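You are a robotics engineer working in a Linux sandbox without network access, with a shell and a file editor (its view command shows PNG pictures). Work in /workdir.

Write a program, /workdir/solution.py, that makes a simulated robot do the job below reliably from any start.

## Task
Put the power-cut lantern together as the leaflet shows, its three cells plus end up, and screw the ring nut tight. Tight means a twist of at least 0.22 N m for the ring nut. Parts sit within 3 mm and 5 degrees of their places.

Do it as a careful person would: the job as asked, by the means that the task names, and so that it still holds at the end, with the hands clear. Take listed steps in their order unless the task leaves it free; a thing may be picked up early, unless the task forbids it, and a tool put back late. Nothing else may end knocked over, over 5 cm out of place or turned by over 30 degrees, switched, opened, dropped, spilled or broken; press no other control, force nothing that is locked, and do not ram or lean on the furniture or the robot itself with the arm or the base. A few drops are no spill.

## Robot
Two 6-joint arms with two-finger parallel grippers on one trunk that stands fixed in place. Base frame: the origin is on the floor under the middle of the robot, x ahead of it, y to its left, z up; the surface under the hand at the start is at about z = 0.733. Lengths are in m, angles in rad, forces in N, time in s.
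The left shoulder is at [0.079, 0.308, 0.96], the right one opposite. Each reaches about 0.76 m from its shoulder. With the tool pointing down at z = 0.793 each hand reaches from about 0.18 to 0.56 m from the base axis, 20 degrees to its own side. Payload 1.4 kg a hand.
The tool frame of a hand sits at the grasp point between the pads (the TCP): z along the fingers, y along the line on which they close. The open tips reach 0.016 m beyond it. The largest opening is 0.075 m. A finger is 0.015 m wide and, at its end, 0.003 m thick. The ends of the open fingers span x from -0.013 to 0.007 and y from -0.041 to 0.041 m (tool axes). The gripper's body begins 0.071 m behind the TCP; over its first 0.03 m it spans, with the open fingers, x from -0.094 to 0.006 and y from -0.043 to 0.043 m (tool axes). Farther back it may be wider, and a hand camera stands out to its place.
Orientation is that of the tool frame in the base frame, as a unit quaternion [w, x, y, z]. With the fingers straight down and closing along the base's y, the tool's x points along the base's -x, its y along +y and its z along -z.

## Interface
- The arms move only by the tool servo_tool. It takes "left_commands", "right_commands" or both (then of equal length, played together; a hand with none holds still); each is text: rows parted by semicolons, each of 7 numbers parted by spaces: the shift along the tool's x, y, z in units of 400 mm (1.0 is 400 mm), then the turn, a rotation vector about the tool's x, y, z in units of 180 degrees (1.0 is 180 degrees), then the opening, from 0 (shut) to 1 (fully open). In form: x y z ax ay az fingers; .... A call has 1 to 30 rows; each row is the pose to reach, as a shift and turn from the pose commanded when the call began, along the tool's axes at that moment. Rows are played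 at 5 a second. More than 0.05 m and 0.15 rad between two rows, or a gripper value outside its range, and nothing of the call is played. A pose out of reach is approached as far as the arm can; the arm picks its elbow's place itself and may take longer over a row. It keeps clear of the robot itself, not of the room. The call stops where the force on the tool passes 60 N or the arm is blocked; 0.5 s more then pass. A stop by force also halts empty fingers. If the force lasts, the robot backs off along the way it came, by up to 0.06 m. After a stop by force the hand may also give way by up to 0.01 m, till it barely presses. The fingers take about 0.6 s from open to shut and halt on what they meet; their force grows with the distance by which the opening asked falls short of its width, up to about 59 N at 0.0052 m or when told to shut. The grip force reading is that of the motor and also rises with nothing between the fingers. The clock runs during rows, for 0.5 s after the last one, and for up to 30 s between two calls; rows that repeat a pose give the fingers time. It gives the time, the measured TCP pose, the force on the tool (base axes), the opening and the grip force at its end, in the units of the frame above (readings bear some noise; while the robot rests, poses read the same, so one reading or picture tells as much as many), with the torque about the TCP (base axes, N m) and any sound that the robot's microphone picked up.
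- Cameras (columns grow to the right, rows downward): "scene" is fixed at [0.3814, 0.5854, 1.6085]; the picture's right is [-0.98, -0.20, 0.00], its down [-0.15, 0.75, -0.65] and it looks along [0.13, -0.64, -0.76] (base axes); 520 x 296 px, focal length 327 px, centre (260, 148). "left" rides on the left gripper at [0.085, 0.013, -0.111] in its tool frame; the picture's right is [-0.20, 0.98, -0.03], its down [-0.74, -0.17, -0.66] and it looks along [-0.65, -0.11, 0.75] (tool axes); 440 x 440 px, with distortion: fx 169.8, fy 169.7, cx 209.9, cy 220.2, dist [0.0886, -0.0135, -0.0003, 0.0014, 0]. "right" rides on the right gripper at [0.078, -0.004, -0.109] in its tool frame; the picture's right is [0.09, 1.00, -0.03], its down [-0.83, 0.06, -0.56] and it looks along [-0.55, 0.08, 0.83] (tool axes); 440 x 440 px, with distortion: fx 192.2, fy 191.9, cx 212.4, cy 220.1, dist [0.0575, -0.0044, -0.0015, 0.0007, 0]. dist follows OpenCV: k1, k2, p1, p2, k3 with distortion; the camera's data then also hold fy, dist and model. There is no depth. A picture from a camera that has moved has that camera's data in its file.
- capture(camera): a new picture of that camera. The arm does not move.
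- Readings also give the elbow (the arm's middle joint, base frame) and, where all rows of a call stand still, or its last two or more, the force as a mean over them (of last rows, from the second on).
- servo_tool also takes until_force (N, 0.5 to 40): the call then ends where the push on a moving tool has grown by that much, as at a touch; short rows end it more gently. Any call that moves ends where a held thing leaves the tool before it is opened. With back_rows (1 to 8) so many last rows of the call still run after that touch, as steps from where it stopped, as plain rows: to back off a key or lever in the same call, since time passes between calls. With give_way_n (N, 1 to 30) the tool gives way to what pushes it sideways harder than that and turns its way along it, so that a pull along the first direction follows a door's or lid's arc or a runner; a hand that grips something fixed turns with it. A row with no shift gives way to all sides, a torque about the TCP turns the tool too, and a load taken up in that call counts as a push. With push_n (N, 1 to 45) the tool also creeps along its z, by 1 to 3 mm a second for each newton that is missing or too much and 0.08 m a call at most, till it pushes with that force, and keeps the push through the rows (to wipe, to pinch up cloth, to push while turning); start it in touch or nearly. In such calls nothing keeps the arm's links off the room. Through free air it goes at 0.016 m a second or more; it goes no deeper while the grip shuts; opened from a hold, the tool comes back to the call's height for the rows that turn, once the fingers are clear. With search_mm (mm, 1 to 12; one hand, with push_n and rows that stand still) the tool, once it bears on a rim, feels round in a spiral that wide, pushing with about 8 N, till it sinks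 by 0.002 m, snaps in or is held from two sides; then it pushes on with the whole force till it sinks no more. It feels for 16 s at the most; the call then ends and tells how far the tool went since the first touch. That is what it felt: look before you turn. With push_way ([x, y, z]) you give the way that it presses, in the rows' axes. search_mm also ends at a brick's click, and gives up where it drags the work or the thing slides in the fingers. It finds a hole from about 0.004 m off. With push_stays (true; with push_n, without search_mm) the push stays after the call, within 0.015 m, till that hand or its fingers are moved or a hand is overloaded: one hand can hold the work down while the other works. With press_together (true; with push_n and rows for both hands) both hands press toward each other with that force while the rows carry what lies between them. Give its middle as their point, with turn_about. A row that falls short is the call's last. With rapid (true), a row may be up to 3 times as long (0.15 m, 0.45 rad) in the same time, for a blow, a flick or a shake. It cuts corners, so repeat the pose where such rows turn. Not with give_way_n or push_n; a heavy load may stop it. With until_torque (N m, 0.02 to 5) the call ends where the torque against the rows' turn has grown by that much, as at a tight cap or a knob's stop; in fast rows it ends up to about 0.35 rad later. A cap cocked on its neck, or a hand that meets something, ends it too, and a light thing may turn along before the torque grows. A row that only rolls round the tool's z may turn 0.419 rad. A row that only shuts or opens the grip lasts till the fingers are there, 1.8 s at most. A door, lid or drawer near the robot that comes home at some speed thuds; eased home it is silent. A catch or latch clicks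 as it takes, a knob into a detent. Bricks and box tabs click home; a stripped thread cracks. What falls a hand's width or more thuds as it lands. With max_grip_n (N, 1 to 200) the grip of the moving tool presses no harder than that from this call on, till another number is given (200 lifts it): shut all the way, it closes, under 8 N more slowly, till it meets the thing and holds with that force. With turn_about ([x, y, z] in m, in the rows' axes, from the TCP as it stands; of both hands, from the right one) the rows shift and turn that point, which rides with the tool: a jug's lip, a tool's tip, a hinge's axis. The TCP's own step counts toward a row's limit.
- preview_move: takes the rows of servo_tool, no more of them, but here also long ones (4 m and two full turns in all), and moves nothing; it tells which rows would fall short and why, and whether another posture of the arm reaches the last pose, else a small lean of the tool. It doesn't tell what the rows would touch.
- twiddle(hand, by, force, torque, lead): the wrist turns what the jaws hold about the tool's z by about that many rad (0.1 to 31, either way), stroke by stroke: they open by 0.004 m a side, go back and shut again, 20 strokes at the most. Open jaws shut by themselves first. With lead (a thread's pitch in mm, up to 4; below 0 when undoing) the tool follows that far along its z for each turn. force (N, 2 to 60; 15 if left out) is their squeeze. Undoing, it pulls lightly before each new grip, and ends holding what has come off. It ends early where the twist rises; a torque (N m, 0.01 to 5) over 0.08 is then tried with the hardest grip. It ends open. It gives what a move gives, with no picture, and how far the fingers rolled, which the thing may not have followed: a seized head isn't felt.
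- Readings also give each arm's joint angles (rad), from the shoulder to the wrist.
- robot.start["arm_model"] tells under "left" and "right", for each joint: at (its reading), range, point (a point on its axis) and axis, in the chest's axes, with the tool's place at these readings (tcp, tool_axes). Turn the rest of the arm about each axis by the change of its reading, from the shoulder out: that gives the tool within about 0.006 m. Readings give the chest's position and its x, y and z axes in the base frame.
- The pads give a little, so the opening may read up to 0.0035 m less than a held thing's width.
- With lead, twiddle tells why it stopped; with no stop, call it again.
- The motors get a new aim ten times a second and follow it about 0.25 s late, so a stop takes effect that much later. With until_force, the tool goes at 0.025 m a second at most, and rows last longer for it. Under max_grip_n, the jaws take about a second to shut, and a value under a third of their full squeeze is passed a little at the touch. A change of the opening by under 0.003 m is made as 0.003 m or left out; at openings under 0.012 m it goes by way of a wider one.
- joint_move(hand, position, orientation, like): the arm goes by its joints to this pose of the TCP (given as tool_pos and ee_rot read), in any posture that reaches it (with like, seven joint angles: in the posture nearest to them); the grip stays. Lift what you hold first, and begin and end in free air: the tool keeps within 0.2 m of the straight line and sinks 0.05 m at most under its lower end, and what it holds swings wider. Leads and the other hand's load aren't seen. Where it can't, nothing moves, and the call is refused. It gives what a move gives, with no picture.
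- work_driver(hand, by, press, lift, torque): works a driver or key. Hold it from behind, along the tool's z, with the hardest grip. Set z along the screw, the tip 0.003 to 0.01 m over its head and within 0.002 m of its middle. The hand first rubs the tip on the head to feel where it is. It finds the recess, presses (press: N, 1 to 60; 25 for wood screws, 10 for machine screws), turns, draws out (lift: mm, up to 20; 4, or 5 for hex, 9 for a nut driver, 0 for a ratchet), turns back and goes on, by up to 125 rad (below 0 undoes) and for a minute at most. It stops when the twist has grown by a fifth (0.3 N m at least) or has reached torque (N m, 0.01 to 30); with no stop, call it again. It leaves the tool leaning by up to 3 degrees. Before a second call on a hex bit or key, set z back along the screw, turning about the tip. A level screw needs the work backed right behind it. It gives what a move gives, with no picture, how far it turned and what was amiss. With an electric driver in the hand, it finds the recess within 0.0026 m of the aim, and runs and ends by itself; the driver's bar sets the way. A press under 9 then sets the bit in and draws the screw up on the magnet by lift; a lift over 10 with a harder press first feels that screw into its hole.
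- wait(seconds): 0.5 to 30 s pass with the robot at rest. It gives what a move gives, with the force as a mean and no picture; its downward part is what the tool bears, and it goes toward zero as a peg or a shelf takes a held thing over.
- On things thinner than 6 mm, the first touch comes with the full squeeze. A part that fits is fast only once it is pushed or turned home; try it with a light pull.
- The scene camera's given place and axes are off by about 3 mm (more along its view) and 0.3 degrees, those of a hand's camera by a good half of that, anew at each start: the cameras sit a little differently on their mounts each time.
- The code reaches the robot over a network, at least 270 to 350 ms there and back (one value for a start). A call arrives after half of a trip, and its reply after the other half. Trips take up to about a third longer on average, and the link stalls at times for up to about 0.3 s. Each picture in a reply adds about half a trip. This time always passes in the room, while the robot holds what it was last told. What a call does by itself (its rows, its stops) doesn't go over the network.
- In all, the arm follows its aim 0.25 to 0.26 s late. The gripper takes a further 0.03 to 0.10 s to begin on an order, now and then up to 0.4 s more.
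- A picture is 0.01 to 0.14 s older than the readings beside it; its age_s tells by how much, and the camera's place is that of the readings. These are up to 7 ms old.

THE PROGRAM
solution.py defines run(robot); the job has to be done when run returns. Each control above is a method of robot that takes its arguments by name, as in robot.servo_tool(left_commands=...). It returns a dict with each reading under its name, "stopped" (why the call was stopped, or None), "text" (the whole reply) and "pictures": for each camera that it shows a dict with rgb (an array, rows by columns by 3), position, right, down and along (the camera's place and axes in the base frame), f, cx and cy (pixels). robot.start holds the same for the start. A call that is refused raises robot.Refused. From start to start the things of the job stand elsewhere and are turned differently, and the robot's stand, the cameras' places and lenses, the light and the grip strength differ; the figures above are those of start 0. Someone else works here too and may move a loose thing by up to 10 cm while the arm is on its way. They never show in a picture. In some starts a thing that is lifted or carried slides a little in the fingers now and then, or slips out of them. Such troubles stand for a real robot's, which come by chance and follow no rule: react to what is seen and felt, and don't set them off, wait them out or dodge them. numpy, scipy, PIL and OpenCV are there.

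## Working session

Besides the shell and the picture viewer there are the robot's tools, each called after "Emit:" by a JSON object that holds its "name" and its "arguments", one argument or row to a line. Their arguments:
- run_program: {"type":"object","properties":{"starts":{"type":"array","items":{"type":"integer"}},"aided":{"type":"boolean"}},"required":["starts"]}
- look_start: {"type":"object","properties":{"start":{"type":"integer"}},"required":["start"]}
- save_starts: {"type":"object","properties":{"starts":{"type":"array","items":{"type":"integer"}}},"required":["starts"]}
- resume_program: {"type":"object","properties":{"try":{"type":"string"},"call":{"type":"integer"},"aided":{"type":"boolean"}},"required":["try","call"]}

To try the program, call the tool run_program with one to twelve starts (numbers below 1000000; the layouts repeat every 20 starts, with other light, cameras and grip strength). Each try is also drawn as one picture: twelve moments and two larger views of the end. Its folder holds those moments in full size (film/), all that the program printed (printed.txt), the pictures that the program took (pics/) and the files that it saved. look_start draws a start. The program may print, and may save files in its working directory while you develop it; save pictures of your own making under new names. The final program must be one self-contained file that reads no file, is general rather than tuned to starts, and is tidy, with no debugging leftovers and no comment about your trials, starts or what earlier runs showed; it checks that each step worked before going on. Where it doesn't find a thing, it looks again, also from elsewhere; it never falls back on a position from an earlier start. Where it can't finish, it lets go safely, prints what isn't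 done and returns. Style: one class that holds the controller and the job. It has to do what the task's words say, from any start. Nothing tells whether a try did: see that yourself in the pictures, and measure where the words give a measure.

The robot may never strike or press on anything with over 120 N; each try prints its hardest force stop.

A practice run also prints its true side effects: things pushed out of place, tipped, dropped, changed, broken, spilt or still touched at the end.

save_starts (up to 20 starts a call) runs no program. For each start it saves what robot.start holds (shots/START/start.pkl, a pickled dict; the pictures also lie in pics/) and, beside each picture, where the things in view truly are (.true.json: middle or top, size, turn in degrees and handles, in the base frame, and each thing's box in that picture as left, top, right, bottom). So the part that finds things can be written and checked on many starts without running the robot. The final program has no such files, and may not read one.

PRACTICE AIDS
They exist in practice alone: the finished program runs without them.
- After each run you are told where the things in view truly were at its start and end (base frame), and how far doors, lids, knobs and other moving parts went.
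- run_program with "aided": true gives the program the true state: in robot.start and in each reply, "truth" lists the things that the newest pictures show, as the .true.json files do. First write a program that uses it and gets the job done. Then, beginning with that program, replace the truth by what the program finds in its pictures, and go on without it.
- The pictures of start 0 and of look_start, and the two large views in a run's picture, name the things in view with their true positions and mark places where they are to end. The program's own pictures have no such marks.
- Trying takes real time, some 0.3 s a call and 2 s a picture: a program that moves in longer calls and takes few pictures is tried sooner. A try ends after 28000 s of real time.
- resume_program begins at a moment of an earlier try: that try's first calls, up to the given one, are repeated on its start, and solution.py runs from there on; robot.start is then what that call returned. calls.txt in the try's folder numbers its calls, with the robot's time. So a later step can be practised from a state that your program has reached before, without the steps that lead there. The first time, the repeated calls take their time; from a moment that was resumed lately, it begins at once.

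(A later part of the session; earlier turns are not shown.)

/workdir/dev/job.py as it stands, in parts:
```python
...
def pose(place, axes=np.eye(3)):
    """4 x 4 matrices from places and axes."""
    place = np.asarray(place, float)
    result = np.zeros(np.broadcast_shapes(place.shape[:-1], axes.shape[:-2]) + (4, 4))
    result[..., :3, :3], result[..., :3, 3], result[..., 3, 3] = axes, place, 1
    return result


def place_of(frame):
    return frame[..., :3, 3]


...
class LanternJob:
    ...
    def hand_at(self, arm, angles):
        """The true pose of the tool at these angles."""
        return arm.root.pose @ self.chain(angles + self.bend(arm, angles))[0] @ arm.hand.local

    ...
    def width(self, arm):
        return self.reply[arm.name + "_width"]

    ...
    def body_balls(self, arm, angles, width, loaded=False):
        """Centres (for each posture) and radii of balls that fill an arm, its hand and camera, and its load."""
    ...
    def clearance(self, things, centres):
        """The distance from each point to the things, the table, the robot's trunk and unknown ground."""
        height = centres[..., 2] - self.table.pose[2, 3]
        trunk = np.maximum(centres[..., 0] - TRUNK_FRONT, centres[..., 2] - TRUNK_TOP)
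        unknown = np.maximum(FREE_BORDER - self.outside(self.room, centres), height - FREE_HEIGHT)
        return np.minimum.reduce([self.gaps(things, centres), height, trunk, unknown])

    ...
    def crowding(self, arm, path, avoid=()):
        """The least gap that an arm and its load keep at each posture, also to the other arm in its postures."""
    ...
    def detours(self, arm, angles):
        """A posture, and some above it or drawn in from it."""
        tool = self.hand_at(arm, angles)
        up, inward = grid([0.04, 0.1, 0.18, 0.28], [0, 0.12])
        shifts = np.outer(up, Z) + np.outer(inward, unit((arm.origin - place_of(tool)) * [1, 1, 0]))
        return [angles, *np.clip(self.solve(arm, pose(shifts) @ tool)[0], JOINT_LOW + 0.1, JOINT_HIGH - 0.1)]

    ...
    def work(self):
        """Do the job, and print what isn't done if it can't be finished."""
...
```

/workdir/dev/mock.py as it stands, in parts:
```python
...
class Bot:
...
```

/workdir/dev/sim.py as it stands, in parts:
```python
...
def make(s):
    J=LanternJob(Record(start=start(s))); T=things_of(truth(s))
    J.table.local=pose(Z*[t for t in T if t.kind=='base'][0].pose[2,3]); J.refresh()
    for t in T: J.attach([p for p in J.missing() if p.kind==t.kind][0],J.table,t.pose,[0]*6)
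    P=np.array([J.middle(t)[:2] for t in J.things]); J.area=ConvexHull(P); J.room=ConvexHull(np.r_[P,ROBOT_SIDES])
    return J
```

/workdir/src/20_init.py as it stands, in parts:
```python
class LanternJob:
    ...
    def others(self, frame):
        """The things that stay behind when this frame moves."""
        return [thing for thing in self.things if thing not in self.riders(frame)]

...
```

```bash
cd /workdir; cat src/70_handle.py src/80_nut.py src/90_main.py
```

```text
    # ---------------------------------------------------------------- handling

    def park(self, arm):
        if np.abs(arm.angles - self.lookout(arm, 0)).max() > 0.1:
            self.travel(arm, self.lookout(arm, 0))

    def settle(self, arm, tool, within):
        """Bring the fingers to a pose, by small steps once near, as the joints stick and slip."""
        for _ in range(4):
            miss = carry(tool, PAD) - carry(arm.hand.pose, PAD)
            if norm(miss * [1, 1, 0.6]) < within:
                break
            self.slide(arm, tool, 0.008)

    def grips(self, arm, part):
        """Whether the fingers stand as far apart as this part is wide."""
        return -4.5 < self.width(arm) / MM - PARTS[part.kind].width < 4

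    def pick(self, arm, part, grasp):
        """Grip a part and lift it."""
        self.park(self.other(arm))
        arm.opening = self.gape(part.kind)
        tool = part.pose @ grasp
        self.travel(arm, self.solve(arm, pose(self.way_back(tool)) @ tool)[0])
        self.check(arm.camera, part)
        self.slide(arm, pose(self.way_back(tool) / 4) @ part.pose @ grasp)
        self.check(arm.camera, part)
        self.settle(arm, part.pose @ grasp, 1.5 * MM)
        self.set_fingers(arm, 0, GRIP_FORCE)
        if not self.grips(arm, part):
            part.misses = LOST
            raise RuntimeError(f"the grip on the {part.kind} reads {self.width(arm) / MM:.0f} mm")
        aside = carry(inverse(arm.hand.pose) @ part.pose @ grasp, PAD)[1] * arm.hand.pose[:3, 1]
        self.attach(part, arm.hand, pose(-aside) @ part.pose, [1, 0.7, 1, 1, 1, 1])
        self.hoist(arm, part)
        self.weigh(arm)
        self.check(arm.camera, part)

    def hoist(self, arm, part):
        """Raise a held part straight up, clear of the table or of the lantern."""
        facts, place = PARTS[part.kind], place_of(inverse(self.base.pose) @ part.pose)
        inside = part is not self.base and norm(place[:2]) < 0.04
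        height = (facts.seat + facts.rise) * MM - place[2] if inside else 0.04
        weight = sum(PARTS[thing.kind].weight for thing in self.riders(part))
        self.slide(arm, pose(height * Z) @ arm.hand.pose, lift=weight)

    def watch(self, worker, point, postures):
        """Bring the other hand to where its camera sees the work from the side."""
        arm = self.other(worker)
        x, y, up, yaw, tilt = self.random.uniform([0.25, -0.55, 0.12, -2, 0.3], [0.75, 0.55, 0.36, 2, 1.3], (4000, 5)).T
        tools = pose(np.c_[x, y, self.table.pose[2, 3] + up], aim(yaw, tilt))
        angles, slack = self.solve(arm, tools)
        eyes = tools @ arm.camera.local
        sights = place_of(eyes) - point
        blind = unit((place_of(worker.camera.pose) - point) * [1, 1, 0])
        merits = norm(np.cross(unit(sights), blind), axis=1) ** 2 / np.maximum(norm(sights, axis=1), 0.22)
        merits *= (slack > 0.1) * np.exp(-0.1 * norm(angles - self.lookout(arm, 0), axis=1) ** 2)
        marks = np.vstack([point + 0.03 * np.eye(3), point - 0.03 * np.eye(3), carry(self.base.pose, 2 * CUP_PLACES)])
        seen = carry(inverse(eyes), marks)
        merits *= (norm(seen[..., :2], axis=2) < seen[..., 2]).all(1)
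        some = np.argsort(-merits)[:min(400, np.count_nonzero(merits))]
        merits[some] *= self.crowding(arm, angles[some], postures) > 0.03
        for number in some:
            balls = np.vstack([np.c_[self.body_balls(each, posture, self.width(each))]
                               for each, posture in ((worker, worker.angles), (arm, angles[number]))])
            eye = place_of(eyes[number])
            merits[number] *= (1 - self.screened(marks - eye, balls - np.r_[eye, -6 * MM]).mean()) ** 2
        if len(some) and merits[some].max() > 0:
            self.travel(arm, angles[some[merits[some].argmax()]])

    def over(self, part, goal, height):
        """The pose of the tool that holds a part in line with a goal, so high above it."""
        righted = turn(np.cross(part.pose[:3, 2], goal[:3, 2])) @ axes_of(part.pose)
        return pose(place_of(goal) + height * Z, righted) @ inverse(part.local)

    def bring(self, arm, part, goal, seated):
        """Carry a part over a goal."""
        cost, tool = self.landing(part, goal, seated)
        if np.isinf(cost):
            raise RuntimeError(f"the {part.kind} can't be put down as it is held")
        self.park(self.other(arm))
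        self.travel(arm, self.solve(arm, pose(self.rise(part.kind, seated) * Z) @ tool)[0])
        self.weigh(arm)

    def release(self, arm, opening):
        """Open the fingers and back away."""
        self.set_fingers(arm, opening)
        self.slide(arm, pose(self.way_back(arm.hand.pose)) @ arm.hand.pose, lift=0)

    def put_down(self, arm, part, goal):
        """Set a held part on the table."""
        self.bring(arm, part, goal, False)
        self.check(arm.camera, part)
        self.slide(arm, self.over(part, goal, 8 * MM))
        self.check(arm.camera, part)
        self.slide(arm, self.over(part, goal, -5 * MM), 0.003)
        where = self.over(part, pose(place_of(part.pose - goal) * [1, 1, 0]) @ goal, 0) @ part.local
        self.attach(part, self.table, where, self.rest_doubt(where))
        self.release(arm, self.gape(part.kind))
        self.check(arm.camera, part)

    def height(self, part, seat):
        """How high a part is above a seat that is given in the base's axes."""
        return place_of(inverse(self.base.pose @ seat) @ part.pose)[2]

    def tie(self, part, seat):
        """Learn that a held part is in line with its seat, and so may have drawn the base along."""
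        self.doubt = self.loosened(self.base, LOOSE_CREEP)
        middle = self.middle(part)
        slopes = self.slopes(part, middle) - self.slopes(self.base, middle)
        self.learn(slopes[:2], (place_of(self.base.pose @ seat) - middle)[:2], 1 * MM)

    def feel(self, arm, tool, depth, sway):
        """Go down from a pose, in a zigzag.

        A part that lands on a rim slides off the way that the arm yields, so begin on the other side.
        """
        way = unit(self.jacobian(arm.angles, PAD)[:3] @ self.bearing(arm, arm.angles) * [1, 1, 0])
        depths = np.arange(-3 * MM, depth, 0.7 * MM)
        sways = sway * np.interp(depths / depth, [-0.3, -0.1, 0.7, 0.95], [0, 1, 1, 0])
        shifts = sways[:, None] * (np.outer(np.sin(depths / (0.7 * MM)), np.cross(Z, way)) - 1.3 * way)
        self.follow(arm, self.solve(arm, pose(shifts - np.outer(depths, Z)) @ tool)[0])

    def lower(self, arm, part, seat, height):
        """Bring a part to a height over its seat, by stages in which it must not stick."""
        start, goal = self.height(part, seat), self.base.pose @ seat
        for stage in np.linspace(start, height, int(max(start - height, 0) / 0.036) + 2)[1:]:
            self.slide(arm, self.over(part, goal, stage), 0.01)
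            if (short := self.height(part, seat) - stage) > 14 * MM:
                self.feel(arm, self.over(part, goal, stage + short), short + 5 * MM, 3 * MM)
            if self.height(part, seat) - stage > 14 * MM:
                raise RuntimeError(f"the {part.kind} sticks")

    def thread(self, arm, part, seat, gate, restless):
        """Bring a part down through a narrow gate, watched from two sides."""
        for sway in np.array([0, 1.5, 2, 0, 2.5, 3]) * MM:
            self.lower(arm, part, seat, gate + 8 * MM)
            self.check(self.other(arm).camera, *restless)
            self.check(arm.camera, part)
            self.settle(arm, self.over(part, self.base.pose @ seat, gate + 4.5 * MM), 1.2 * MM + sway / 2)
            self.feel(arm, self.over(part, self.base.pose @ seat, gate), min(15 * MM, gate + 7 * MM), sway)
            if self.height(part, seat) < max(gate - 9 * MM, gate / 2):
                return self.tie(part, seat)
        raise RuntimeError(f"the {part.kind} doesn't go in")

    def insert(self, arm, part, seat):
        """Put a held part into its seat, which is given in the base's axes."""
        gates, watcher = np.array(PARTS[part.kind].gates) * MM, self.other(arm)
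        self.bring(arm, part, self.base.pose @ seat, True)
        self.check(arm.camera, part, self.base)
        tool = self.over(part, self.base.pose @ seat, 0)
        postures = self.solve(arm, pose([ORIGIN, self.way_back(tool)]) @ tool)[0]
        self.watch(arm, carry(self.base.pose @ seat, gates[0] * Z), postures)
        self.check(watcher.camera, self.base)
        for gate, restless in zip(gates, [[self.base], []]):
            self.thread(arm, part, seat, gate, restless)
        if self.height(part, seat) > 1 * MM:
            self.lower(arm, part, seat, -6 * MM)
        for sway in np.array([2, 3, 0]) * MM:
            self.check(arm.camera, part)
            self.look(watcher.camera)
            if (height := self.height(part, seat)) < 2.8 * MM:
                return self.leave(arm, part, seat)
            self.feel(arm, self.over(part, self.base.pose @ seat, height), height + 12 * MM, sway)
        raise RuntimeError(f"the {part.kind} isn't down in its place")

    def leave(self, arm, part, seat):
        """Let go of a part in its seat, and see from two sides that it sits there."""
        self.tie(part, seat)
        self.attach(part, self.base, self.over(part, self.base.pose @ seat, 0) @ part.local, SEAT_DOUBT)
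        self.release(arm, self.gape(part.kind, True))
        trace = self.trace([self.look(self.other(arm).camera, self.base), self.look(arm.camera)], part)
        if trace is not None and trace < LEAST_TRACE:
            self.forget(part)
            raise RuntimeError(f"the {part.kind} isn't seen in its place")

    def drag(self, part):
        """Draw a part that lies out of reach nearer, with the shut fingertips on its top."""
        arm = min(self.arms, key=lambda arm: norm(arm.origin - place_of(part.pose)))
        way = unit((arm.origin - place_of(part.pose)) * [1, 1, 0])
        tilts, rolls = grid(np.arange(30, 75, 5) * DEG, np.arange(-90, 91, 15) * DEG)
        tools = pose(8 * MM * way + (RINGS[part.kind][-1][3] + 4) * MM * Z,
                     aim(np.arctan2(-way[1], -way[0]), tilts) @ spin(Z, rolls)) @ pose(-FINGERTIP)
        costs = sum(self.hardship(arm, pose(place_of(part.pose) + shift) @ tools, 0, self.others(part))
                    for shift in (ORIGIN, DRAG_LENGTH * way))
        if np.isinf(costs.min()):
            raise RuntimeError(f"the {part.kind} is out of reach")
        touch = tools[costs.argmin()]
        self.park(self.other(arm))
        self.set_fingers(arm, 0, GRIP_FORCE)
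        self.travel(arm, self.solve(arm, pose(place_of(part.pose) + self.way_back(touch)) @ touch)[0])
        self.check(arm.camera, part)
        self.settle(arm, pose(place_of(part.pose) + 4 * MM * Z) @ touch, 3 * MM)
        self.slide(arm, pose(place_of(part.pose)) @ touch, lift=-DRAG_FORCE)
        self.slide(arm, pose(place_of(part.pose) + DRAG_LENGTH * way) @ touch, 0.004)
        self.slide(arm, pose(0.05 * Z) @ arm.hand.pose, lift=0)
        self.forget(part)

    # ---------------------------------------------------------------- screwing

    def on_nut(self, yaws, tilt):
        """Poses of the tool that grip the nut on the rod."""
        return pose(carry(self.base.pose, self.nut_level * Z), spin(Z, yaws)) @ self.grasps("nut", tilt)

    def best_stroke(self):
        """The arm, tilt and first and last yaw of a long and nearly upright clockwise stroke."""
        yaws, strokes = np.arange(200, -200, -5) * DEG, []
        for arm in self.arms:
            for tilt in np.arange(0, 65, 5) * DEG:
                angles, slack = self.solve(arm, self.on_nut(yaws, tilt))
                centres, radii = self.body_balls(arm, angles, self.gape("nut"))
                free = (slack > 0.05) & np.isfinite(self.tightness(self.clearance((), centres), radii))
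                free &= (np.abs(yaws - angles[:, 0]) < np.pi) & (angles[:, 2] > STEADY_ELBOW - 0.05)
                pressed = angles - MOST_PRESS * self.bearing(arm, angles)
                free &= ((pressed > JOINT_LOW) & (pressed < JOINT_HIGH)).all(1)
                for first, last in np.flatnonzero(np.diff(np.r_[0, free, 0])).reshape(-1, 2) - [0, 1]:
                    strokes.append(Record(merit=np.log(yaws[first] - yaws[last] + 0.01) - tilt,
                                          arm=arm, tilt=tilt, first=yaws[first], last=yaws[last]))
        if not strokes:
            raise RuntimeError("no hand can turn the nut where it is")
        return max(strokes, key=lambda stroke: stroke.merit)

    def circle(self, stroke, begin, end, **options):
        """Lead the hand around the rod from one yaw to another."""
        yaws = begin + (end - begin) * self.eased(abs(end - begin) / 0.13)
        self.follow(stroke.arm, self.solve(stroke.arm, self.on_nut(yaws, stroke.tilt))[0], **options)

    def growth(self, count):
        """By how much the last twists on the nut exceed that of its free running."""
        return np.array(self.twists[-count:]) - np.median(self.twists[:24]) if self.twists else np.zeros(1)

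    def wind(self, nut, stroke):
        """Turn the gripped nut by one stroke, or till it is tight, and give the yaw reached.

        The hand presses the lantern to the table, the harder the more the twist grows, so that it can't
        turn along. If it still does, for long and against a firm twist, the nut is tight as well.
        """
        arm, yaw = stroke.arm, stroke.first
        while yaw > stroke.last + DEG and not self.tight:
            grown = max(self.growth(3).max() - 0.05, 0)
            step = (yaw - stroke.last) / np.ceil((yaw - stroke.last) / ((41 if grown < 0.04 else 10) * DEG))
            self.circle(stroke, yaw, yaw - step, lift=-min(min(3 + 2 * len(self.twists), 14) + 100 * grown, MOST_PRESS))
            nut.local, yaw = nut.local @ pose(-step * THREAD_LEAD * Z, spin(Z, -step)), yaw - step
            self.twists.append(self.reply[arm.name + "_moment"][2])
            self.tight = self.growth(1)[0] > TIGHT or np.median(self.growth(19)) > FIRM
        self.circle(stroke, yaw, yaw, lift=0)
        self.doubt = self.loosened(nut, [0, 0, 0.3, 0, 0, 10])
        return yaw

    def screw(self, nut):
        """Screw the nut down the rod till it is tight."""
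        stroke = self.best_stroke()
        arm, yaw = stroke.arm, (stroke.first + stroke.last) / 2
        tool = self.on_nut(yaw, stroke.tilt + 0.3)
        self.park(self.other(arm))
        arm.opening = self.gape("nut")
        self.travel(arm, self.solve(arm, pose(0.7 * self.way_back(tool)) @ tool)[0])
        self.check(arm.camera, self.base)
        self.slide(arm, self.on_nut(yaw, stroke.tilt), 0.008)
        for _ in range(int(MOST_TURNS * 2 * np.pi / (stroke.first - stroke.last + 0.1))):
            self.circle(stroke, yaw, stroke.first)
            self.check(arm.camera, self.base)
            self.settle(arm, self.on_nut(stroke.first, stroke.tilt), 2 * MM)
            self.set_fingers(arm, 0)
            if self.grips(arm, nut):
                yaw = self.wind(nut, stroke)
            else:
                # The hood's knob below the nut is wider than it, the ring above is thinner.
                self.nut_level += 2 * MM * np.sign(self.width(arm) - PARTS["nut"].width * MM)
                yaw = stroke.first
            self.set_fingers(arm, self.gape("nut"))
            if self.tight:
                self.circle(stroke, yaw, (stroke.first + stroke.last) / 2)
                return self.slide(arm, pose(0.7 * self.way_back(tool)) @ tool)
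        raise RuntimeError("the nut doesn't get tight")

    # ---------------------------------------------------------------- the job

    def loose(self):
        """The parts that are still to be fitted, in the leaflet's order."""
        return [part for part in self.parts[1:] if part.parent is not self.base]

    def next_leg(self, due):
        """The best leg toward the lantern for one of these like parts; the hardest seat is filled first."""
        seats = self.base.pose @ self.seats(due[0].kind)
        costs = [self.holds(due[0].kind, seat, True, self.riders(self.base))[0].min() for seat in seats]
        for seat in seats[np.argsort(costs)[::-1]]:
            leg = min((self.route(part, [seat], True) for part in due), key=lambda leg: leg.cost)
            if leg.cost < HOPELESS:
                break
        return leg

    def clearing(self, part):
        """A leg that takes away what stands in the way of gripping a part, if there is such a thing."""
        for other in self.loose():
            rest = [thing for thing in self.others(part) if thing is not other]
            if other is not part and np.isfinite(self.holds(part.kind, part.pose, False, rest)[0].min()):
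                goals = [goal for goal in self.rests(other) if norm(place_of(goal - part.pose)) > 0.2]
                if goals and np.isfinite((leg := self.route(other, goals, False)).cost):
                    return leg
        return None

    def plan(self):
        """The next leg of the job; None if the part that is due has to be dragged nearer first."""
        loose = self.loose()
        due = [part for part in loose if part.kind == loose[0].kind]
        for part in filter(self.holder, self.things):
            return self.next_leg([part]) if part in due else self.route(part, self.rests(part), False)
        movable = due[0].kind in ("cell", "housing", "tower")
        if not self.sited and (leg := self.better_site(loose)):
            return leg
        self.sited = True
        if (leg := self.next_leg(due)).cost < HOPELESS:
            return leg
        if np.isinf(self.holds(due[0].kind, due[0].pose, False, self.others(due[0]))[0].min()) and (leg := self.clearing(due[0])):
            return leg
        return self.better_site(loose) if movable else None

    def advance(self):
        """Do the next step of the job."""
        if self.area is None:
            self.first_survey()
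        elif self.missing() or any(thing.misses >= LOST for thing in self.things):
            self.survey()
        if not self.loose():
            self.screw(self.parts[-1])
        elif not (leg := self.plan()):
            self.drag(self.loose()[0])
        else:
            if not self.holder(leg.part):
                self.pick(leg.arm, leg.part, leg.grasp)
            if leg.seated:
                self.insert(leg.arm, leg.part, min(self.seats(leg.part.kind), key=lambda seat: norm(self.base.pose @ seat - leg.goal)))
            else:
                self.put_down(leg.arm, leg.part, leg.goal)

    def recover(self, arm):
        """After a mishap: find out what an arm still holds, and get its hand free."""
        load = self.load(arm)
        self.set_fingers(arm, 0 if load else min(self.width(arm) + 0.012, FULL_OPENING), GRIP_FORCE)
        if load and self.grips(arm, load):
            return self.hoist(arm, load)
        if load:
            for seat in self.seats(load.kind):
                if norm(place_of(self.base.pose @ seat - load.pose)[:2]) < 0.01:
                    return self.leave(arm, load, seat)
            self.forget(load)
        if arm.lift or self.crowding(arm, arm.angles[None]) < 0.01:
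            self.slide(arm, pose(self.way_back(arm.hand.pose)) @ arm.hand.pose, lift=0)

    def retire(self, arm):
        """Put down what an arm holds, and take it out of the way."""
        if load := self.load(arm):
            self.put_down(arm, load, self.route(load, self.rests(load), False).goal)
        self.park(arm)

    def work(self):
        """Do the job, and print what isn't done if it can't be finished."""
        mishaps = (RuntimeError, self.robot.Refused)
        for _ in range(MOST_STEPS):
            try:
                self.advance()
            except mishaps as mishap:
                print(f"Trying again: {mishap}.")
                for arm in self.arms:
                    with suppress(*mishaps):
                        self.recover(arm)
            if self.tight:
                break
        for arm in self.arms:
            with suppress(*mishaps):
                self.retire(arm)
        undone = [f"fitting the {part.kind}" for part in self.loose()] + ["tightening the nut"]
        print("The lantern is put together and its nut is tight." if self.tight else f"Not done: {', '.join(undone)}.")


def run(robot):
    LanternJob(robot).work()
```

```bash
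cd /workdir; cat src/58_look.py; cat dev/rec.py; cat dev/mock.py; cat dev/build.sh dev/lg.sh
```

```text
    # ---------------------------------------------------------------- looking

    def look(self, camera, *restless):
        """Take a picture and learn from it; the restless things may have slid or been shoved meanwhile."""
        view = self.snap(camera)
        self.views = self.views[-11:] + [view]
        self.catch(view, self.table, self.doubt)
        for thing in restless:
            creep, jump = (HELD_CREEP, HELD_JUMP) if self.holder(thing) else (LOOSE_CREEP, LOOSE_JUMP)
            self.doubt = self.loosened(thing, creep)
            self.catch(view, thing, self.loosened(thing, jump))
        self.fit(view)
        for thing in self.things:
            if thing.parent is self.table and (trace := self.trace([view], thing)) is not None:
                thing.misses = (thing.misses + 1) * (trace < LEAST_TRACE)
        return view

    def trace(self, views, thing):
        """From 0 to 1: how well the edges in the views, strong or faint, follow a thing's outline, if it shows."""
        marks = []
        for view in views:
            points, tangents, _ = self.outline(view, self.riders(thing), self.others(thing), 3)
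            if len(points):
                pixels, across = self.edge_pixels(view, points[None], tangents[None])
                found = self.sample(view.maps.edges, pixels)
                marks += list(self.alignment(found, across)[0] / (norm(found[0], axis=1) + 0.05))
        return np.mean(marks) if len(marks) > 25 else None

    def check(self, camera, *things):
        """Look at things that have to be about where they were."""
        self.look(camera, *things)
        for thing in things:
            if not self.grips(arm, thing) if (arm := self.holder(thing)) else thing.misses:
                thing.misses = LOST
                raise RuntimeError(f"the {thing.kind} isn't where it was")

    def missing(self):
        return [part for part in self.parts if part not in self.things]

    def discover(self, kinds, least, fallen):
        """Search the recent views for missing parts of these kinds, upright or else fallen over."""
        for kind in kinds:
            for part in (part for part in self.missing() if part.kind == kind):
                stances = {False, kind == "nut" or fallen and PARTS[kind].side > 0}
                found = max((self.search(self.views, kind, lying) for lying in stances), key=lambda trial: trial.likeness)
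                if found.likeness < least:
                    break
                self.attach(part, self.table, found.pose, self.rest_doubt(found.pose))

    @staticmethod
    def rest_doubt(where):
        """How far, in mm and degrees, a thing on the table may be from the pose first given to it."""
        return [5, 5, 0, 0, 0, 8] if where[2, 2] > 0.5 else [5, 5, 1, 2, 2, 10]

    def lookout(self, arm, number):
        x, y, z, yaw, tilt = LOOKOUTS[number]
        return self.solve(arm, pose([x, arm.side * y, z], aim(arm.side * yaw * DEG, tilt * DEG)))[0]

    def look_about(self, number):
        """Take a picture with each empty hand from one of its lookouts."""
        for arm in self.arms:
            if not self.load(arm) and self.crowding(arm, self.lookout(arm, number)[None]) > 0:
                self.travel(arm, self.lookout(arm, number))
                self.look(arm.camera)

    def first_survey(self):
        """Find the parts, and learn the errors of the arms and cameras on the way."""
        for arm in self.arms:
            self.travel(arm, self.lookout(arm, 0))
        view = self.look(self.scene)
        self.discover(SEARCH_ORDER[:4], 0.35, False)
        self.fit(view)
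        for number in range(len(LOOKOUTS)):
            self.look_about(number)
            if number >= 2:
                self.discover(SEARCH_ORDER, 0.25, False)
        if self.missing():
            self.survey()
        places = np.array([self.middle(part)[:2] for part in self.parts])
        self.area, self.room = ConvexHull(places), ConvexHull(np.r_[places, ROBOT_SIDES])

    def survey(self):
        """Look anew for whatever is missing or wasn't seen in its place."""
        self.views = self.views[-1:]
        for number in range(len(LOOKOUTS)):
            self.look_about(number)
            if number == 0:
                self.look(self.scene)
            for thing in self.things:
                if thing.misses and thing.parent is self.table:
                    self.forget(thing)
            if number >= 1:
                self.discover(SEARCH_ORDER, 0.25 if number > 1 else 0.4, True)
            if not self.missing():
                return
        raise RuntimeError(f"the {self.missing()[0].kind} is nowhere to be seen")

# dev helpers for runs: recording proxy, truth comparison
import os; os.environ['OMP_NUM_THREADS']=os.environ['OPENBLAS_NUM_THREADS']='1'
from off import *
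from lib import watchdog
import traceback
class Rec:
    def __init__(s,robot): s.robot=robot; s.start=robot.start; s.Refused=robot.Refused; s.n=0; s.truth=robot.start.get('truth') or []; s.f=open('log.txt','w',buffering=1)
    def __getattr__(s,n):
        def f(**k):
            r=getattr(s.robot,n)(**k); s.n+=1; s.last=r
            if n=='capture': s.truth=r.get('truth') or []
            extra=[l for l in r['text'].split('\n') if not l.startswith(('clock','left_','right_','chest','left joints','right joints','truth')) and l.strip()]
            if extra and n!='capture': print('#%d !!'%s.n,' / '.join(extra)[:300],file=s.f)
            return r
        return f
def errors(J,T):
    T=things_of(T); o=[]
    for p in J.things:
        c=[(J.middle(p)-J.middle(t))/MM for t in T if t.kind==p.kind]
        if c: o.append('%s %.0f %.0f %.0f'%(p.kind[:3],*min(c,key=norm)))
    return ' | '.join(o)+' missing '+str([p.kind for p in J.missing()])
class Dev(LanternJob):
    """logs every look and move to log.txt"""
    seatnow=None
    def say(s,*a): print('#%d t%.0f'%(s.robot.n,s.reply['clock']),*a,file=s.robot.f)
    def state(s): return {k:v for k,v in s.__dict__.items() if k not in('robot','views','sketches','traced')}
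    def dump(s): pickle.dump(s.state(),open('state%03d.pkl'%s.robot.n,'wb'))
    @classmethod
    def again(c,R,run,call):
        s=c.__new__(c); s.__dict__.update(pickle.load(open('/workdir/runs/%s/state%03d.pkl'%(run,call),'rb'))); s.robot=R; R.n=call; s.views=[]; s.sketches={}; return s
    def rel(s):
        if s.seatnow is None: return ''
        p,seat=s.seatnow; M=inverse(s.base.pose@seat)@p.pose; d=axes_of(s.base.pose)@place_of(M)/MM; t=(p.pose[:2,2]-s.base.pose[:2,2])/DEG
        return ' rel %.1f %.1f %.1f tilt %.1f %.1f'%(*d,*t)
    def advance(s):
        s.dump(); s.say('STEP')
        try: super().advance()
        except RuntimeError as e:
            s.say('MISHAP',e,' > '.join(f.name for f in traceback.extract_tb(sys.exc_info()[2]) if 'rec.py' not in f.filename)); raise
    def insert(s,arm,part,seat):
        s.seatnow=(part,seat); s.say('INSERT',part.kind,arm.name)
        try: super().insert(arm,part,seat); s.say('SEATED',part.kind,s.rel())
        finally: s.seatnow=None
    def put_down(s,arm,part,goal): s.say('PUT',part.kind,arm.name,goal[:3,3],goal[:3,2]); return super().put_down(arm,part,goal)
    def trace(s,views,t):
        x=super().trace(views,t); s.traced.append((t,x))
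        if len(views)>1: s.say('TRACE',t.kind,x)
        return x
    def screw(s,nut):
        k=s.best_stroke(); s.say('SCREW',k.arm.name,*np.round(np.array([k.tilt,k.first,k.last])/DEG),place_of(s.base.pose)); super().screw(nut)
    def set_fingers(s,arm,*a): super().set_fingers(arm,*a); a[0] or s.say('grip %.1f'%(s.width(arm)/MM))
    def drag(s,part): s.say('DRAG',part.kind); return super().drag(part)
    def survey(s):
        s.say('SURVEY',[(t.kind,t.misses) for t in s.things if t.misses],[p.kind for p in s.missing()]); super().survey()
    def search(s,views,kind,lying):
        r=super().search(views,kind,lying); s.say('search',kind,lying,'%.2f'%r.likeness,*((s.middle(r),r.pose[:3,2]) if r.likeness else ())); return r
    def pick(s,arm,part,grasp):
        s.say('PICK',part.kind,arm.name,'angle %.0f'%(np.arccos(-grasp[2,2])/DEG),s.middle(part)); return super().pick(arm,part,grasp)
    def catch(s,view,frame,doubt):
        b=inverse(view.camera.pose)@frame.pose; super().catch(view,frame,doubt); d=step_of(inverse(b)@inverse(view.camera.pose)@frame.pose)/MM_DEG
        if norm(d)>.01: s.caught+=' CATCH %s %s'%(getattr(frame,'kind','table'),'%.0f %.0f %.0f/%.0f %.0f %.0f'%tuple(d) if frame is not s.table else '')
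    def follow(s,arm,path,*a,**k):
        try: super().follow(arm,path,*a,**k)
        finally: s.say(arm.name[0],sys._getframe(1).f_code.co_name,sys._getframe(2).f_code.co_name,'miss %.1f %.1f %.1f'%tuple((carry(arm.hand.pose,PAD)-carry(s.hand_at(arm,path[-1]),PAD))/MM),'lift %.2f w %.1f'%(arm.lift,s.width(arm)/MM),'Fz %.0f Mz %.2f'%(s.reply[arm.name+'_wrist_force'][2],s.reply[arm.name+'_moment'][2]),s.rel())
    def look(s,camera,*a):
        st=pickle.dumps((s.state(),camera,a)); s.caught=''; s.traced=[]
        b=camera.pose; v=super().look(camera,*a); n=s.robot.n; pic=dict(s.robot.last['pictures'][camera.name]); pic['rgb']=cv2.imencode('.png',np.asarray(pic['rgb'],np.uint8))[1]
        pickle.dump((st,pic,s.robot.truth),open('look%03d.pkl'%n,'wb'))
        cv2.imwrite('v%03d.jpg'%n,draw(s,v,s.things)); T=things_of(s.robot.truth); o=''
        if s.seatnow:
            p,seat=s.seatnow; B=[t for t in T if t.kind=='base']; P=[t for t in T if t.kind==p.kind]
            if B and P: o=' true %.0f %.0f %.0f'%tuple((min((t.pose[:3,3] for t in P),key=lambda q:norm(q-p.pose[:3,3]))-B[0].pose[:3,3]-axes_of(s.base.pose)@place_of(seat))/MM)
        elif not s.loose(): o=' '.join('%s %.0f %.0f %.0f y%.0f t%.0f'%(t['name'][-4:],*np.multiply(t['centre'][:2]+t['foot_top_z'][:1],1000),t['yaw'],t['tilt']) for t in s.robot.truth if t['name'].split()[-1] in('nut','base'))
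        L=' '.join('%s%s%.0f'%(t.kind[:2] if t.kind!='hood' else 'hd','*' if t in a else '',100*x) for t,x in s.traced+[(t,LanternJob.trace(s,[v],t)) for t in s.things if s.holder(t)] if x is not None and (t in a or t is s.base or s.holder(t) or x<.35))
        s.say('look',camera.name,'fix %.1f %.1f %.1f'%tuple((carry(camera.pose,.14*Z)-carry(b,.14*Z))/MM),s.rel(),o,'[',L,']',s.caught); return v
def oops():
    e=sys.exc_info(); print('EXC',' > '.join('%s:%d'%(f.name,f.lineno) for f in traceback.extract_tb(e[2]) if 'rec.py' not in f.filename),repr(e[1])[:200])
def go(robot,*at,limit=4000):
    watchdog(limit); R=Rec(robot); t=time.time()
    J=Dev.again(R,*at) if at else Dev(R)
    try: J.work()
    except Exception: oops()
    print('real %.0f s, cpu %.0f s'%(time.time()-t,time.process_time()))
# kinematic smoke test without pictures: mock.py start...
import os; os.environ['OMP_NUM_THREADS']=os.environ['OPENBLAS_NUM_THREADS']='1'
from sim import *
import traceback
class Bot:
    class Refused(Exception): pass
    def __init__(s,J): s.J=J; s.r=dict(J.reply); s.cmd={a.name:J.chain(a.command)[0] for a in J.arms}; s.q={a.name:a.motors for a in J.arms}; s.t=0; s.n=0; s.turn=0
    def servo_tool(s,max_grip_n=0,**k):
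        J=s.J; (key,text),=k.items(); h=key[:-9]; arm=J.arms[h=='right']; R=np.array([r.split() for r in text.split(';')],float); assert len(R)<=30 and 0<=R[0,6]<=1
        P=s.cmd[h]@nudge(R[:,:6]*np.repeat([.4,np.pi],3)); d=step_of(inverse(np.r_[[s.cmd[h]],P[:-1]])@P)
        assert norm(d[:,:3],axis=1).max()<.05 and norm(d[:,3:],axis=1).max()<.15,d
        s.cmd[h]=P[-1]; q=s.q[h]; C=J.unchain(P)
        for c in C-arm.lift*J.bearing(arm,arm.angles if arm.lift<0 else C):
            L=J.lag(q); q=np.clip(q,c+JOINT_SAG-L,c+JOINT_SAG+L)
        s.q[h]=q; T=pose(arm.origin)@J.chain(q)[0]; w=R[-1,6]*.075
        if w==0: t=min(J.things,key=lambda t:norm(carry(t.pose,(PARTS[t.kind].floor+10)*MM*Z)-carry(arm.hand.pose,PAD))); w=PARTS[t.kind].width*MM
        s.t+=len(R)/5+.85; s.n+=1; nut=J.parts[-1]
        s.r=dict(s.r,**{h+'_tool_pos':T[:3,3],h+'_ee_rot':np.roll(Rotation.from_matrix(T[:3,:3]).as_quat(),1),h+'_width':w,'stopped':None,'text':'','clock':s.t,
            h+'_moment':[0,0,.08+(.0065*360*max(171-nut.local[2,3]/MM,0) if nut.parent is J.base else 0)],
            h+'_joint angles':[-arm.side*q[0],q[1],0,q[2],q[3],arm.side*q[4]+np.pi/2,-arm.side*q[5]]})
        return s.r
class M(LanternJob):
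    def look(s,camera,*a): s.robot.t+=1.3; s.robot.n+=1
    def trace(s,*a): return None
    def drag(s,p):
        w=p.pose; super().drag(p); a=min(s.arms,key=lambda a:norm(a.origin-w[:3,3])); s.attach(p,s.table,pose(.08*unit((a.origin-w[:3,3])*[1,1,0]))@w,[0]*6); s.o+=' drag'
    def put_down(s,a,p,g): s.o+=' put-'+p.kind; super().put_down(a,p,g)
    def screw(s,n): k=s.best_stroke(); s.o+=' t%d screw %d %d'%(s.robot.t,k.tilt/DEG+.1,(k.first-k.last)/DEG); super().screw(n)
if __name__=='__main__':
    for st in sys.argv[1:]:
        J=make(int(st)); J.__class__=M; J.robot=Bot(J); J.o=''; t=time.time(); job.print=lambda x:setattr(J,'o',J.o+' ['+x[:60]+']')
        try: J.work()
        except Exception: traceback.print_exc(-3)
        print(st,J.o.replace(' [The lantern is put together and its nut is tight.]',' OK'),J.robot.n,'calls %d s sim, %d s'%(J.robot.t,time.time()-t),flush=True)
#!/bin/bash
cd /workdir; cat src/*.py > dev/job.py; python3 -m py_compile dev/job.py
#!/bin/bash
# lg.sh run from to [width]
awk -v a=$2 -v b=$3 '{n=substr($1,2)+0; if(n>=a&&n<=b){$2="";print}}' /workdir/runs/$1/log.txt | sed -E 's/ +/ /g; s/ lift/ L/; s/ Mz \S+//; s/miss/m/; s/ tilt/ t/' | cut -c1-${4:-170}
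```

```bash
cd /workdir; cat src/40_shapes.py | sed -n 1,200p
```

```text
    # ---------------------------------------------------------------- shapes

    @staticmethod
    def read_profile(text):
        corners = [corner.split() for corner in text.split(",")]
        points = np.array([corner[:2] for corner in corners], float) * MM
        along = unit(np.diff(points, axis=0))
        return Record(points=points, normals=along[:, ::-1] * [1, -1],
                      sharp=np.array([corner[2].isupper() for corner in corners]),
                      colours=[corner[2].lower() for corner in corners],
                      clear=corners[0][2] == "c")

    def pieces(self, thing):
        """The turned solids of a thing with their poses."""
        if thing.kind == "base":
            return [(self.solids["plate"], thing.pose), (self.solids["rod"], thing.pose)] + [
                (self.solids["cup"], thing.pose @ pose(place)) for place in CUP_PLACES]
        if thing.kind == "nut":
            return [(self.solids["nut"], thing.pose),
                    (self.solids["ring"], thing.pose @ pose(RING_HEIGHT * Z, spin(X, np.pi / 2)))]
        return [(self.solids[thing.kind], thing.pose)]

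    @staticmethod
    def solid_edges(solid, eye, spacing):
        """Points, tangents and outward normals along the edges that a solid shows to an eye."""
        radius, height = solid.points.T
        counts = np.where(radius > 0, np.maximum(8, 2 * np.pi * radius / spacing), 0).astype(int)
        corner = np.repeat(np.arange(len(radius)), counts)
        angle = np.concatenate([np.arange(n) * 2 * np.pi / max(n, 1) for n in counts])
        out = np.c_[np.cos(angle), np.sin(angle), 0 * angle]
        toward = np.c_[out @ eye - radius[corner], eye[2] - height[corner]]
        before = solid.normals[np.maximum(corner - 1, 0)]
        after = solid.normals[np.minimum(corner, len(radius) - 2)]
        facing = ((before * toward).sum(1) > 0) * 1 + ((after * toward).sum(1) > 0)
        convex = before[:, 0] * after[:, 1] > before[:, 1] * after[:, 0]
        keep = solid.sharp[corner] if solid.clear else (facing == 1) & convex | (facing == 2) & solid.sharp[corner]
        mean = unit(before + after)
        edges = [np.hstack([out * radius[corner, None] + Z * height[corner, None], np.cross(Z, out),
                            out * mean[:, :1] + Z * mean[:, 1:]])[keep]]
        for start, end, normal in zip(solid.points, solid.points[1:], solid.normals):
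            cosine = (normal @ start - normal[1] * eye[2]) / (normal[0] * np.hypot(*eye[:2]) + 1e-12)
            count = int(norm(end - start) / spacing)
            if abs(cosine) >= 1 or count < 1 or normal[0] <= 0 and not solid.clear:
                continue
            line = start + np.outer((np.arange(count) + 0.5) / count, end - start)
            for side in (-1, 1):
                angle = np.arctan2(eye[1], eye[0]) + side * np.arccos(cosine)
                plane = np.array([[np.cos(angle), np.sin(angle), 0], Z])
                ways = np.r_[unit(end - start) @ plane, normal @ plane]
                edges.append(np.hstack([line @ plane, np.tile(ways, (count, 1))]))
        return np.split(np.vstack(edges), 3, axis=1)

    @staticmethod
    def solid_hides(solid, eye, points):
        """Whether the solid stands between each point and the eye."""
        hides = np.zeros(len(points), bool)
        rays = unit(eye - points)
        middle = Z * solid.points[:, 1].mean()
        near = norm(np.cross(middle - points, rays), axis=1) < norm(solid.points - middle[1:], axis=1).max()
        (x, y, z), (u, v, w) = points[near].T[:, :, None], rays[near].T[:, :, None]
        (radius, height), (out, up) = solid.points[:-1].T, np.diff(solid.points, axis=0).T
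        offset, slope = radius * up + (z - height) * out, w * out
        a = (u * u + v * v) * up ** 2 - slope ** 2 + 1e-20
        b = (x * u + y * v) * up ** 2 - offset * slope
        c = (x * x + y * y) * up ** 2 - offset ** 2
        square = np.where(up == 0, 0, b * b - a * c)
        for sign in (-1, 1):
            way = (-b + sign * np.sqrt(np.maximum(square, 0))) / a
            share = ((np.hypot(x + way * u, y + way * v) - radius) * out
                     + (z + way * w - height) * up) / (out ** 2 + up ** 2)
            hides[near] |= ((square >= 0) & (way > 0) & (share >= 0) & (share <= 1)
                            & (way < norm(eye - points[near], axis=1)[:, None])).any(1)
        return hides

    @staticmethod
    def hand_balls(width):
        """Centres and radii of balls that fill a hand with its fingers this far apart."""
        half, balls = width / MM / 2, []
        for z, radius in FINGER_SLICES:
            for x in np.linspace(7 - radius, radius - 6 - 0.85 * (16 - z), 4):
                balls += [(x, side * (half + radius), z, radius) for side in (-1, 1)]
        span = max(30, half + 12)
        balls += [(x, y, -74, 14) for x, y in zip(*grid(np.linspace(-81, -6, 5), np.linspace(-span, span, 6)))]
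        balls += [(-44, 0, z, 33) for z in (-105, -130, -160)]
        balls += [(x, 0, -110, 9) for x in range(-5, 70, 14)]
        return np.array(balls) * MM

    @staticmethod
    def part_balls(kind):
        """Centres and radii of balls that line a part's outside."""
        balls = []
        for _, outer, foot, top in RINGS[kind]:
            size = min(outer, (top - foot) / 2, 12)
            angles, heights = grid(np.linspace(0, 2 * np.pi, int((outer - size) / 3) + 1, endpoint=False),
                                   np.linspace(foot + size, top - size, int((top - foot) / 25) + 1))
            balls.append(np.c_[(outer - size) * np.cos(angles), (outer - size) * np.sin(angles), heights,
                               size + 0 * angles])
        return np.vstack(balls) * MM

    def body_balls(self, arm, angles, width, loaded=False):
        """Centres (for each posture) and radii of balls that fill an arm, its hand and camera, and its load."""
        tool, places, hinges = self.chain(angles + self.bend(arm, angles))
        balls = np.vstack([self.hand_balls(width), np.r_[carry(arm.camera.local, -10 * MM * Z), 26 * MM]])
        if loaded and (load := self.load(arm)):
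            lining = self.part_balls(load.kind)
            balls = np.vstack([balls, np.c_[carry(load.local, lining[:, :3]), lining[:, 3]]])
        links = np.concatenate([np.linspace(places[2], places[3], 7), 
                                np.linspace(places[3], places[4] + 0.036 * hinges[4], 3)[1:]])
        centres = np.concatenate([carry(arm.root.pose, np.moveaxis(links, 0, -2)),
                                  carry(arm.root.pose @ tool @ arm.hand.local, balls[:, :3])], -2)
        return centres, np.r_[[42 * MM] * len(links), balls[:, 3]]
```

```bash
cd /workdir; cat src/50_vision.py; cat dev/sim.py dev/ed.py
```

```text
    # ---------------------------------------------------------------- pictures

    @staticmethod
    def camera_pose(picture):
        axes = np.array([picture["right"], picture["down"], picture["along"]]).T
        return pose(picture["position"], turn(twist(axes)))

    def snap(self, camera):
        """A new picture with its camera's data and the balls of the arms that may stand in its way."""
        picture = self.robot.capture(camera=camera.name)["pictures"][camera.name]
        screens = []
        for arm in self.arms:
            centres, radii = self.body_balls(arm, arm.angles, self.width(arm))
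            screens.append(np.c_[carry(inverse(camera.pose), centres), 1.2 * radii + 2 * MM])
        image = cv2.GaussianBlur(np.asarray(picture["rgb"], np.float32), (0, 0), 0.6)
        return Record(camera=camera, pose=camera.pose, image=image, maps=self.make_maps(image),
                      screens=np.vstack(screens), lens=np.asarray(picture.get("dist", np.zeros(5))),
                      focus=np.array([picture["f"], picture.get("fy", picture["f"])]),
                      centre=np.array([picture["cx"], picture["cy"]]) - 0.5)

    @staticmethod
    def make_maps(image):
        """Per pixel: the edge's strength and doubled direction, and the colour as in TINTS."""
        scale = 3 + 0.06 * image.mean(2, keepdims=True)
        dx, dy = (cv2.Sobel(image, cv2.CV_32F, a, 1 - a) / 8 / scale for a in (1, 0))
        power = 1 + (dx * dx + dy * dy).sum(2)
        red, green, blue = np.moveaxis(np.log(image + 6), 2, 0)
        return Record(edges=np.dstack([(dx * dx - dy * dy).sum(2) / power, 2 * (dx * dy).sum(2) / power]),
                      tints=np.dstack([(red + green + blue) / 3, red - green, green - blue]))

    @staticmethod
    def project(view, points):
        """Pixels of points, and whether each lies in the picture."""
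        local = (points - place_of(view.pose)) @ axes_of(view.pose)
        depth = np.maximum(local[..., 2], 1e-3)
        x, y = np.clip(local[..., 0] / depth, -3, 3), np.clip(local[..., 1] / depth, -3, 3)
        k1, k2, p1, p2, k3 = view.lens
        r2 = x * x + y * y
        scale = 1 + r2 * (k1 + r2 * (k2 + r2 * k3))
        pixels = view.centre + view.focus * np.stack(
            [x * scale + 2 * p1 * x * y + p2 * (r2 + 2 * x * x),
             y * scale + 2 * p2 * x * y + p1 * (r2 + 2 * y * y)], -1)
        size = np.array(view.image.shape[1::-1])
        return pixels, (local[..., 2] > 0.02) & (r2 < 2.6) & ((pixels > 2) & (pixels < size - 3)).all(-1)

    @staticmethod
    def sample(image, pixels, method=cv2.INTER_LINEAR):
        return cv2.remap(image, pixels.astype(np.float32), None, method, borderMode=cv2.BORDER_REPLICATE)

    @staticmethod
    def screened(points, balls):
        """Whether a ball stands between the origin and each point."""
        balls = balls[norm(balls[:, :3], axis=1) > 1.3 * balls[:, 3]]
        along = np.clip(unit(points) @ balls[:, :3].T, 0, norm(points, axis=-1, keepdims=True))
        return ((balls[:, :3] ** 2).sum(1) + along * (along - 2 * unit(points) @ balls[:, :3].T)
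                < balls[:, 3] ** 2).any(-1)

    def visible(self, view, points, things=(), through_glass=True):
        """Whether each point is in the picture, behind no arm and none of the things."""
        seen = self.project(view, points)[1]
        seen[seen] = ~self.screened(carry(inverse(view.pose), points[seen]), view.screens)
        for thing in things:
            for solid, frame in self.pieces(thing):
                if not (solid.clear and through_glass) and seen.any():
                    back = inverse(frame)
                    seen[seen] = ~self.solid_hides(solid, carry(back, place_of(view.pose)),
                                                   carry(back, points[seen]))
        return seen

    def outline(self, view, things, others=(), pitch=2.5):
        """Points, tangents and the things' numbers along their visible edges, about pitch pixels apart."""
        edges = [np.zeros((0, 10))]
        for number, thing in enumerate(things):
            for solid, frame in self.pieces(thing):
                eye = carry(inverse(frame), place_of(view.pose))
                spacing = pitch * max(norm(eye - Z * solid.points[:, 1].mean()), 0.08) / view.focus[0]
                points, tangents, normals = self.solid_edges(solid, eye, spacing)
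                edges.append(np.c_[carry(frame, points), tangents @ axes_of(frame).T,
                                   carry(frame, points + 0.15 * MM * normals), [number] * len(points)])
        edges = np.vstack(edges)
        edges = edges[self.visible(view, edges[:, 6:9], [*things, *others])]
        return edges[:, :3], edges[:, 3:6], edges[:, 9].astype(int)

    def edge_pixels(self, view, points, tangents):
        """Pixels of edge points and the directions across the edges there."""
        pixels = self.project(view, points)[0]
        along = unit(self.project(view, points + 0.1 * MM * tangents)[0] - pixels)
        return pixels, along[..., ::-1] * [1, -1]

    # ---------------------------------------------------------------- fitting

    def crossings(self, view, pixels, across, span):
        """Offsets and strengths (0 to 1) of the edges met across each pixel, within span."""
        offsets = np.arange(-span - 1.5, span + 1.6, 0.5)
        lines = pixels[:, None] + offsets[:, None] * across[:, None]
        along = across[:, None, ::-1] * [1, -1]
        colour = sum(self.sample(view.image, lines + side * along, cv2.INTER_CUBIC)
                     for side in (-1, 0, 1)) / 3
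        slope = norm(colour[:, 2:] - colour[:, :-2], axis=2)
        left, middle, right = slope[:, :-2], slope[:, 1:-1], slope[:, 2:]
        peak = (middle > left) & (middle >= right)
        shift = 0.25 * (right - left) / np.maximum(2 * middle - left - right, 1e-6)
        contrast = (middle / (3 + 0.06 * colour[:, 2:-2].mean(2))) ** 2
        return offsets[2:-2] + peak * shift, peak * contrast / (1 + contrast)

    def edge_slopes(self, view, things):
        """Pixels and cross directions of the things' edges, and how far they move with each slot."""
        points, tangents, owners = self.outline(view, things)
        pixels, across = self.edge_pixels(view, points, tangents)
        moved = self.project(view, points[:, None] + 1e-5 * np.eye(3))[0] - pixels[:, None]
        shifts = (moved * across[:, None]).sum(2) / 1e-5
        steps = np.hstack([shifts, np.cross(points, shifts)])
        slopes = -steps @ self.slopes(view.camera, ORIGIN)
        for number, thing in enumerate(things):
            slopes[owners == number] += steps[owners == number] @ self.slopes(thing, ORIGIN)
        return pixels, across, slopes

    def fit(self, view):
        """Correct the filter till the things' outlines lie on the edges of the newest picture."""
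        total, doubt = np.zeros(len(self.doubt)), self.doubt
        for span in (10, 5, 3, 2):
            pixels, across, slopes = self.edge_slopes(view, self.things)
            if len(pixels) == 0:
                break
            offsets, strengths = self.crossings(view, pixels, across, span)
            expected = np.sqrt(np.abs((slopes @ self.doubt * slopes).sum(1, keepdims=True)))
            change = 0 * total
            for blur in np.geomspace(span / 2, max(span / 6, 0.5), 6):
                blur = np.minimum(blur, 0.6 + 1.2 * expected)
                shares = strengths * np.exp(-0.5 * ((offsets - (slopes @ change)[:, None]) / blur) ** 2)
                weights = shares / (0.25 + shares.sum(1, keepdims=True)) / (2 * blur) ** 2
                stiffness = (slopes.T * weights.sum(1)) @ slopes
                doubt = np.linalg.solve(np.eye(len(total)) + self.doubt @ stiffness, self.doubt)
                change = doubt @ (slopes.T @ (weights * offsets).sum(1) + stiffness @ total) - total
            self.correct(change)
            total, view.pose = total + change, view.camera.pose
        self.doubt = (doubt + doubt.T) / 2

# offline: a job whose things are put in from the truth
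from off import *
from truth import *
def make(s):
    J=LanternJob(Record(start=start(s))); T=things_of(truth(s))
    J.table.local=pose(Z*[t for t in T if t.kind=='base'][0].pose[2,3]); J.refresh()
    for t in T: J.attach([p for p in J.missing() if p.kind==t.kind][0],J.table,t.pose,[0]*6)
    P=np.array([J.middle(t)[:2] for t in J.things]); J.area=ConvexHull(P); J.room=ConvexHull(np.r_[P,ROBOT_SIDES])
    return J
def sub(p,a,b):
    p='/workdir/src/'+p if '/' not in p else p; s=open(p).read(); assert s.count(a)==1,(p,a,s.count(a)); open(p,'w').write(s.replace(a,b))
def method(p,name,text):
    "replace (or with text='' delete) a method, decorators included"
    import re
    p='/workdir/src/'+p; s=open(p).read()
    m=re.search(r'(    @staticmethod\n)?    def %s\(.*?\n(?=    @staticmethod\n|    def |    # ---|\Z)'%name,s,re.S); assert m,(p,name)
    open(p,'w').write(s[:m.start()]+(text.strip('\n')+'\n\n' if text else '')+s[m.end():])
```

```bash
cd /workdir/dev; cat > t14.py <<'E'
from mock import *
class M2(M):
    def travel(s,arm,goal):
        try: super().travel(arm,goal)
        except RuntimeError:
            print('FAIL',arm.name,arm.angles,goal,place_of(s.hand_at(arm,goal)),place_of(arm.hand.pose))
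            for v in s.detours(arm,goal):
                P=np.linspace(v,goal,10); c,r=s.body_balls(arm,P,s.width(arm),True); g=s.clearance(s.others(arm.hand),c)-r; i,j=np.unravel_index(g.argmin(),g.shape)
                print(np.round(v,2),np.round(s.crowding(arm,P)*1000),j,len(r),np.round(c[i,j],3),r[j])
            raise SystemExit
J=make(17); J.__class__=M2; J.robot=Bot(J); J.o=''; print([(t.kind,np.round(t.pose[:2,3],2)) for t in J.things]); J.work()
E
timeout 300 python3 t14.py
```

```text
[('base', array([ 0.55, -0.16])), ('cell', array([ 0.55, -0.06])), ('cell', array([0.41, 0.22])), ('cell', array([0.69, 0.02])), ('housing', array([0.6 , 0.06])), ('tower', array([0.49, 0.28])), ('globe', array([0.48, 0.13])), ('hood', array([0.44, 0.02])), ('nut', array([ 0.45, -0.1 ]))]
FAIL right [ 0.73  1.06  1.07  0.85 -0.68 -1.8 ] [ 0.53  1.06  0.84  1.26 -0.7  -1.52] [ 0.56 -0.17  0.89] [ 0.54 -0.05  0.83]
[ 0.53  1.06  0.84  1.26 -0.7  -1.52] [4. 4. 4. 4. 4. 4. 4. 4. 4. 4.] 66 127 [ 0.53 -0.17  0.91] 0.007
[ 0.53  1.05  0.7   1.36 -0.7  -1.52] [-3. -4. -3. -2. -2. -1.  0.  2.  3.  4.] 54 127 [ 0.54 -0.16  0.92] 0.0035
[ 0.61  0.53  1.61  1.1  -0.69 -1.41] [83. 67. 51. 36. 21.  7. -5.  3.  5.  4.] 57 127 [ 0.54 -0.16  0.92] 0.005
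[ 0.53  1.17  0.58  1.36 -0.7  -1.52] [-1. -4. -6. -7. -7. -7. -4. -2.  1.  4.] 66 127 [ 0.54 -0.16  0.92] 0.007
[ 0.61  0.48  1.45  1.31 -0.69 -1.41] [91. 74. 58. 43. 30. 13. -1.  3.  5.  4.] 37 127 [ 0.54 -0.16  0.92] 0.0025
[ 0.53  1.03  0.58  1.36 -0.7  -1.52] [31. 26. 17.  9.  3. -2. -5. -3.  0.  4.] 60 127 [ 0.54 -0.16  0.92] 0.005
[ 0.61  0.49  1.11  1.36 -0.69 -1.41] [102.  82.  62.  41.  21.   1.  -4.  -0.   4.   4.] 121 127 [ 0.54 -0.17  0.91] 0.012
[ 0.53  0.89  0.58  1.36 -0.7  -1.52] [74. 59. 45. 32. 24. 18.  1. -4. -1.  4.] 54 127 [ 0.54 -0.16  0.92] 0.0035
[ 0.61  0.77  0.58  1.36 -0.69 -1.41] [121. 107.  84.  61.  40.  21.  13.  -2.  -2.   4.] 40 127 [ 0.54 -0.16  0.92] 0.0025
```

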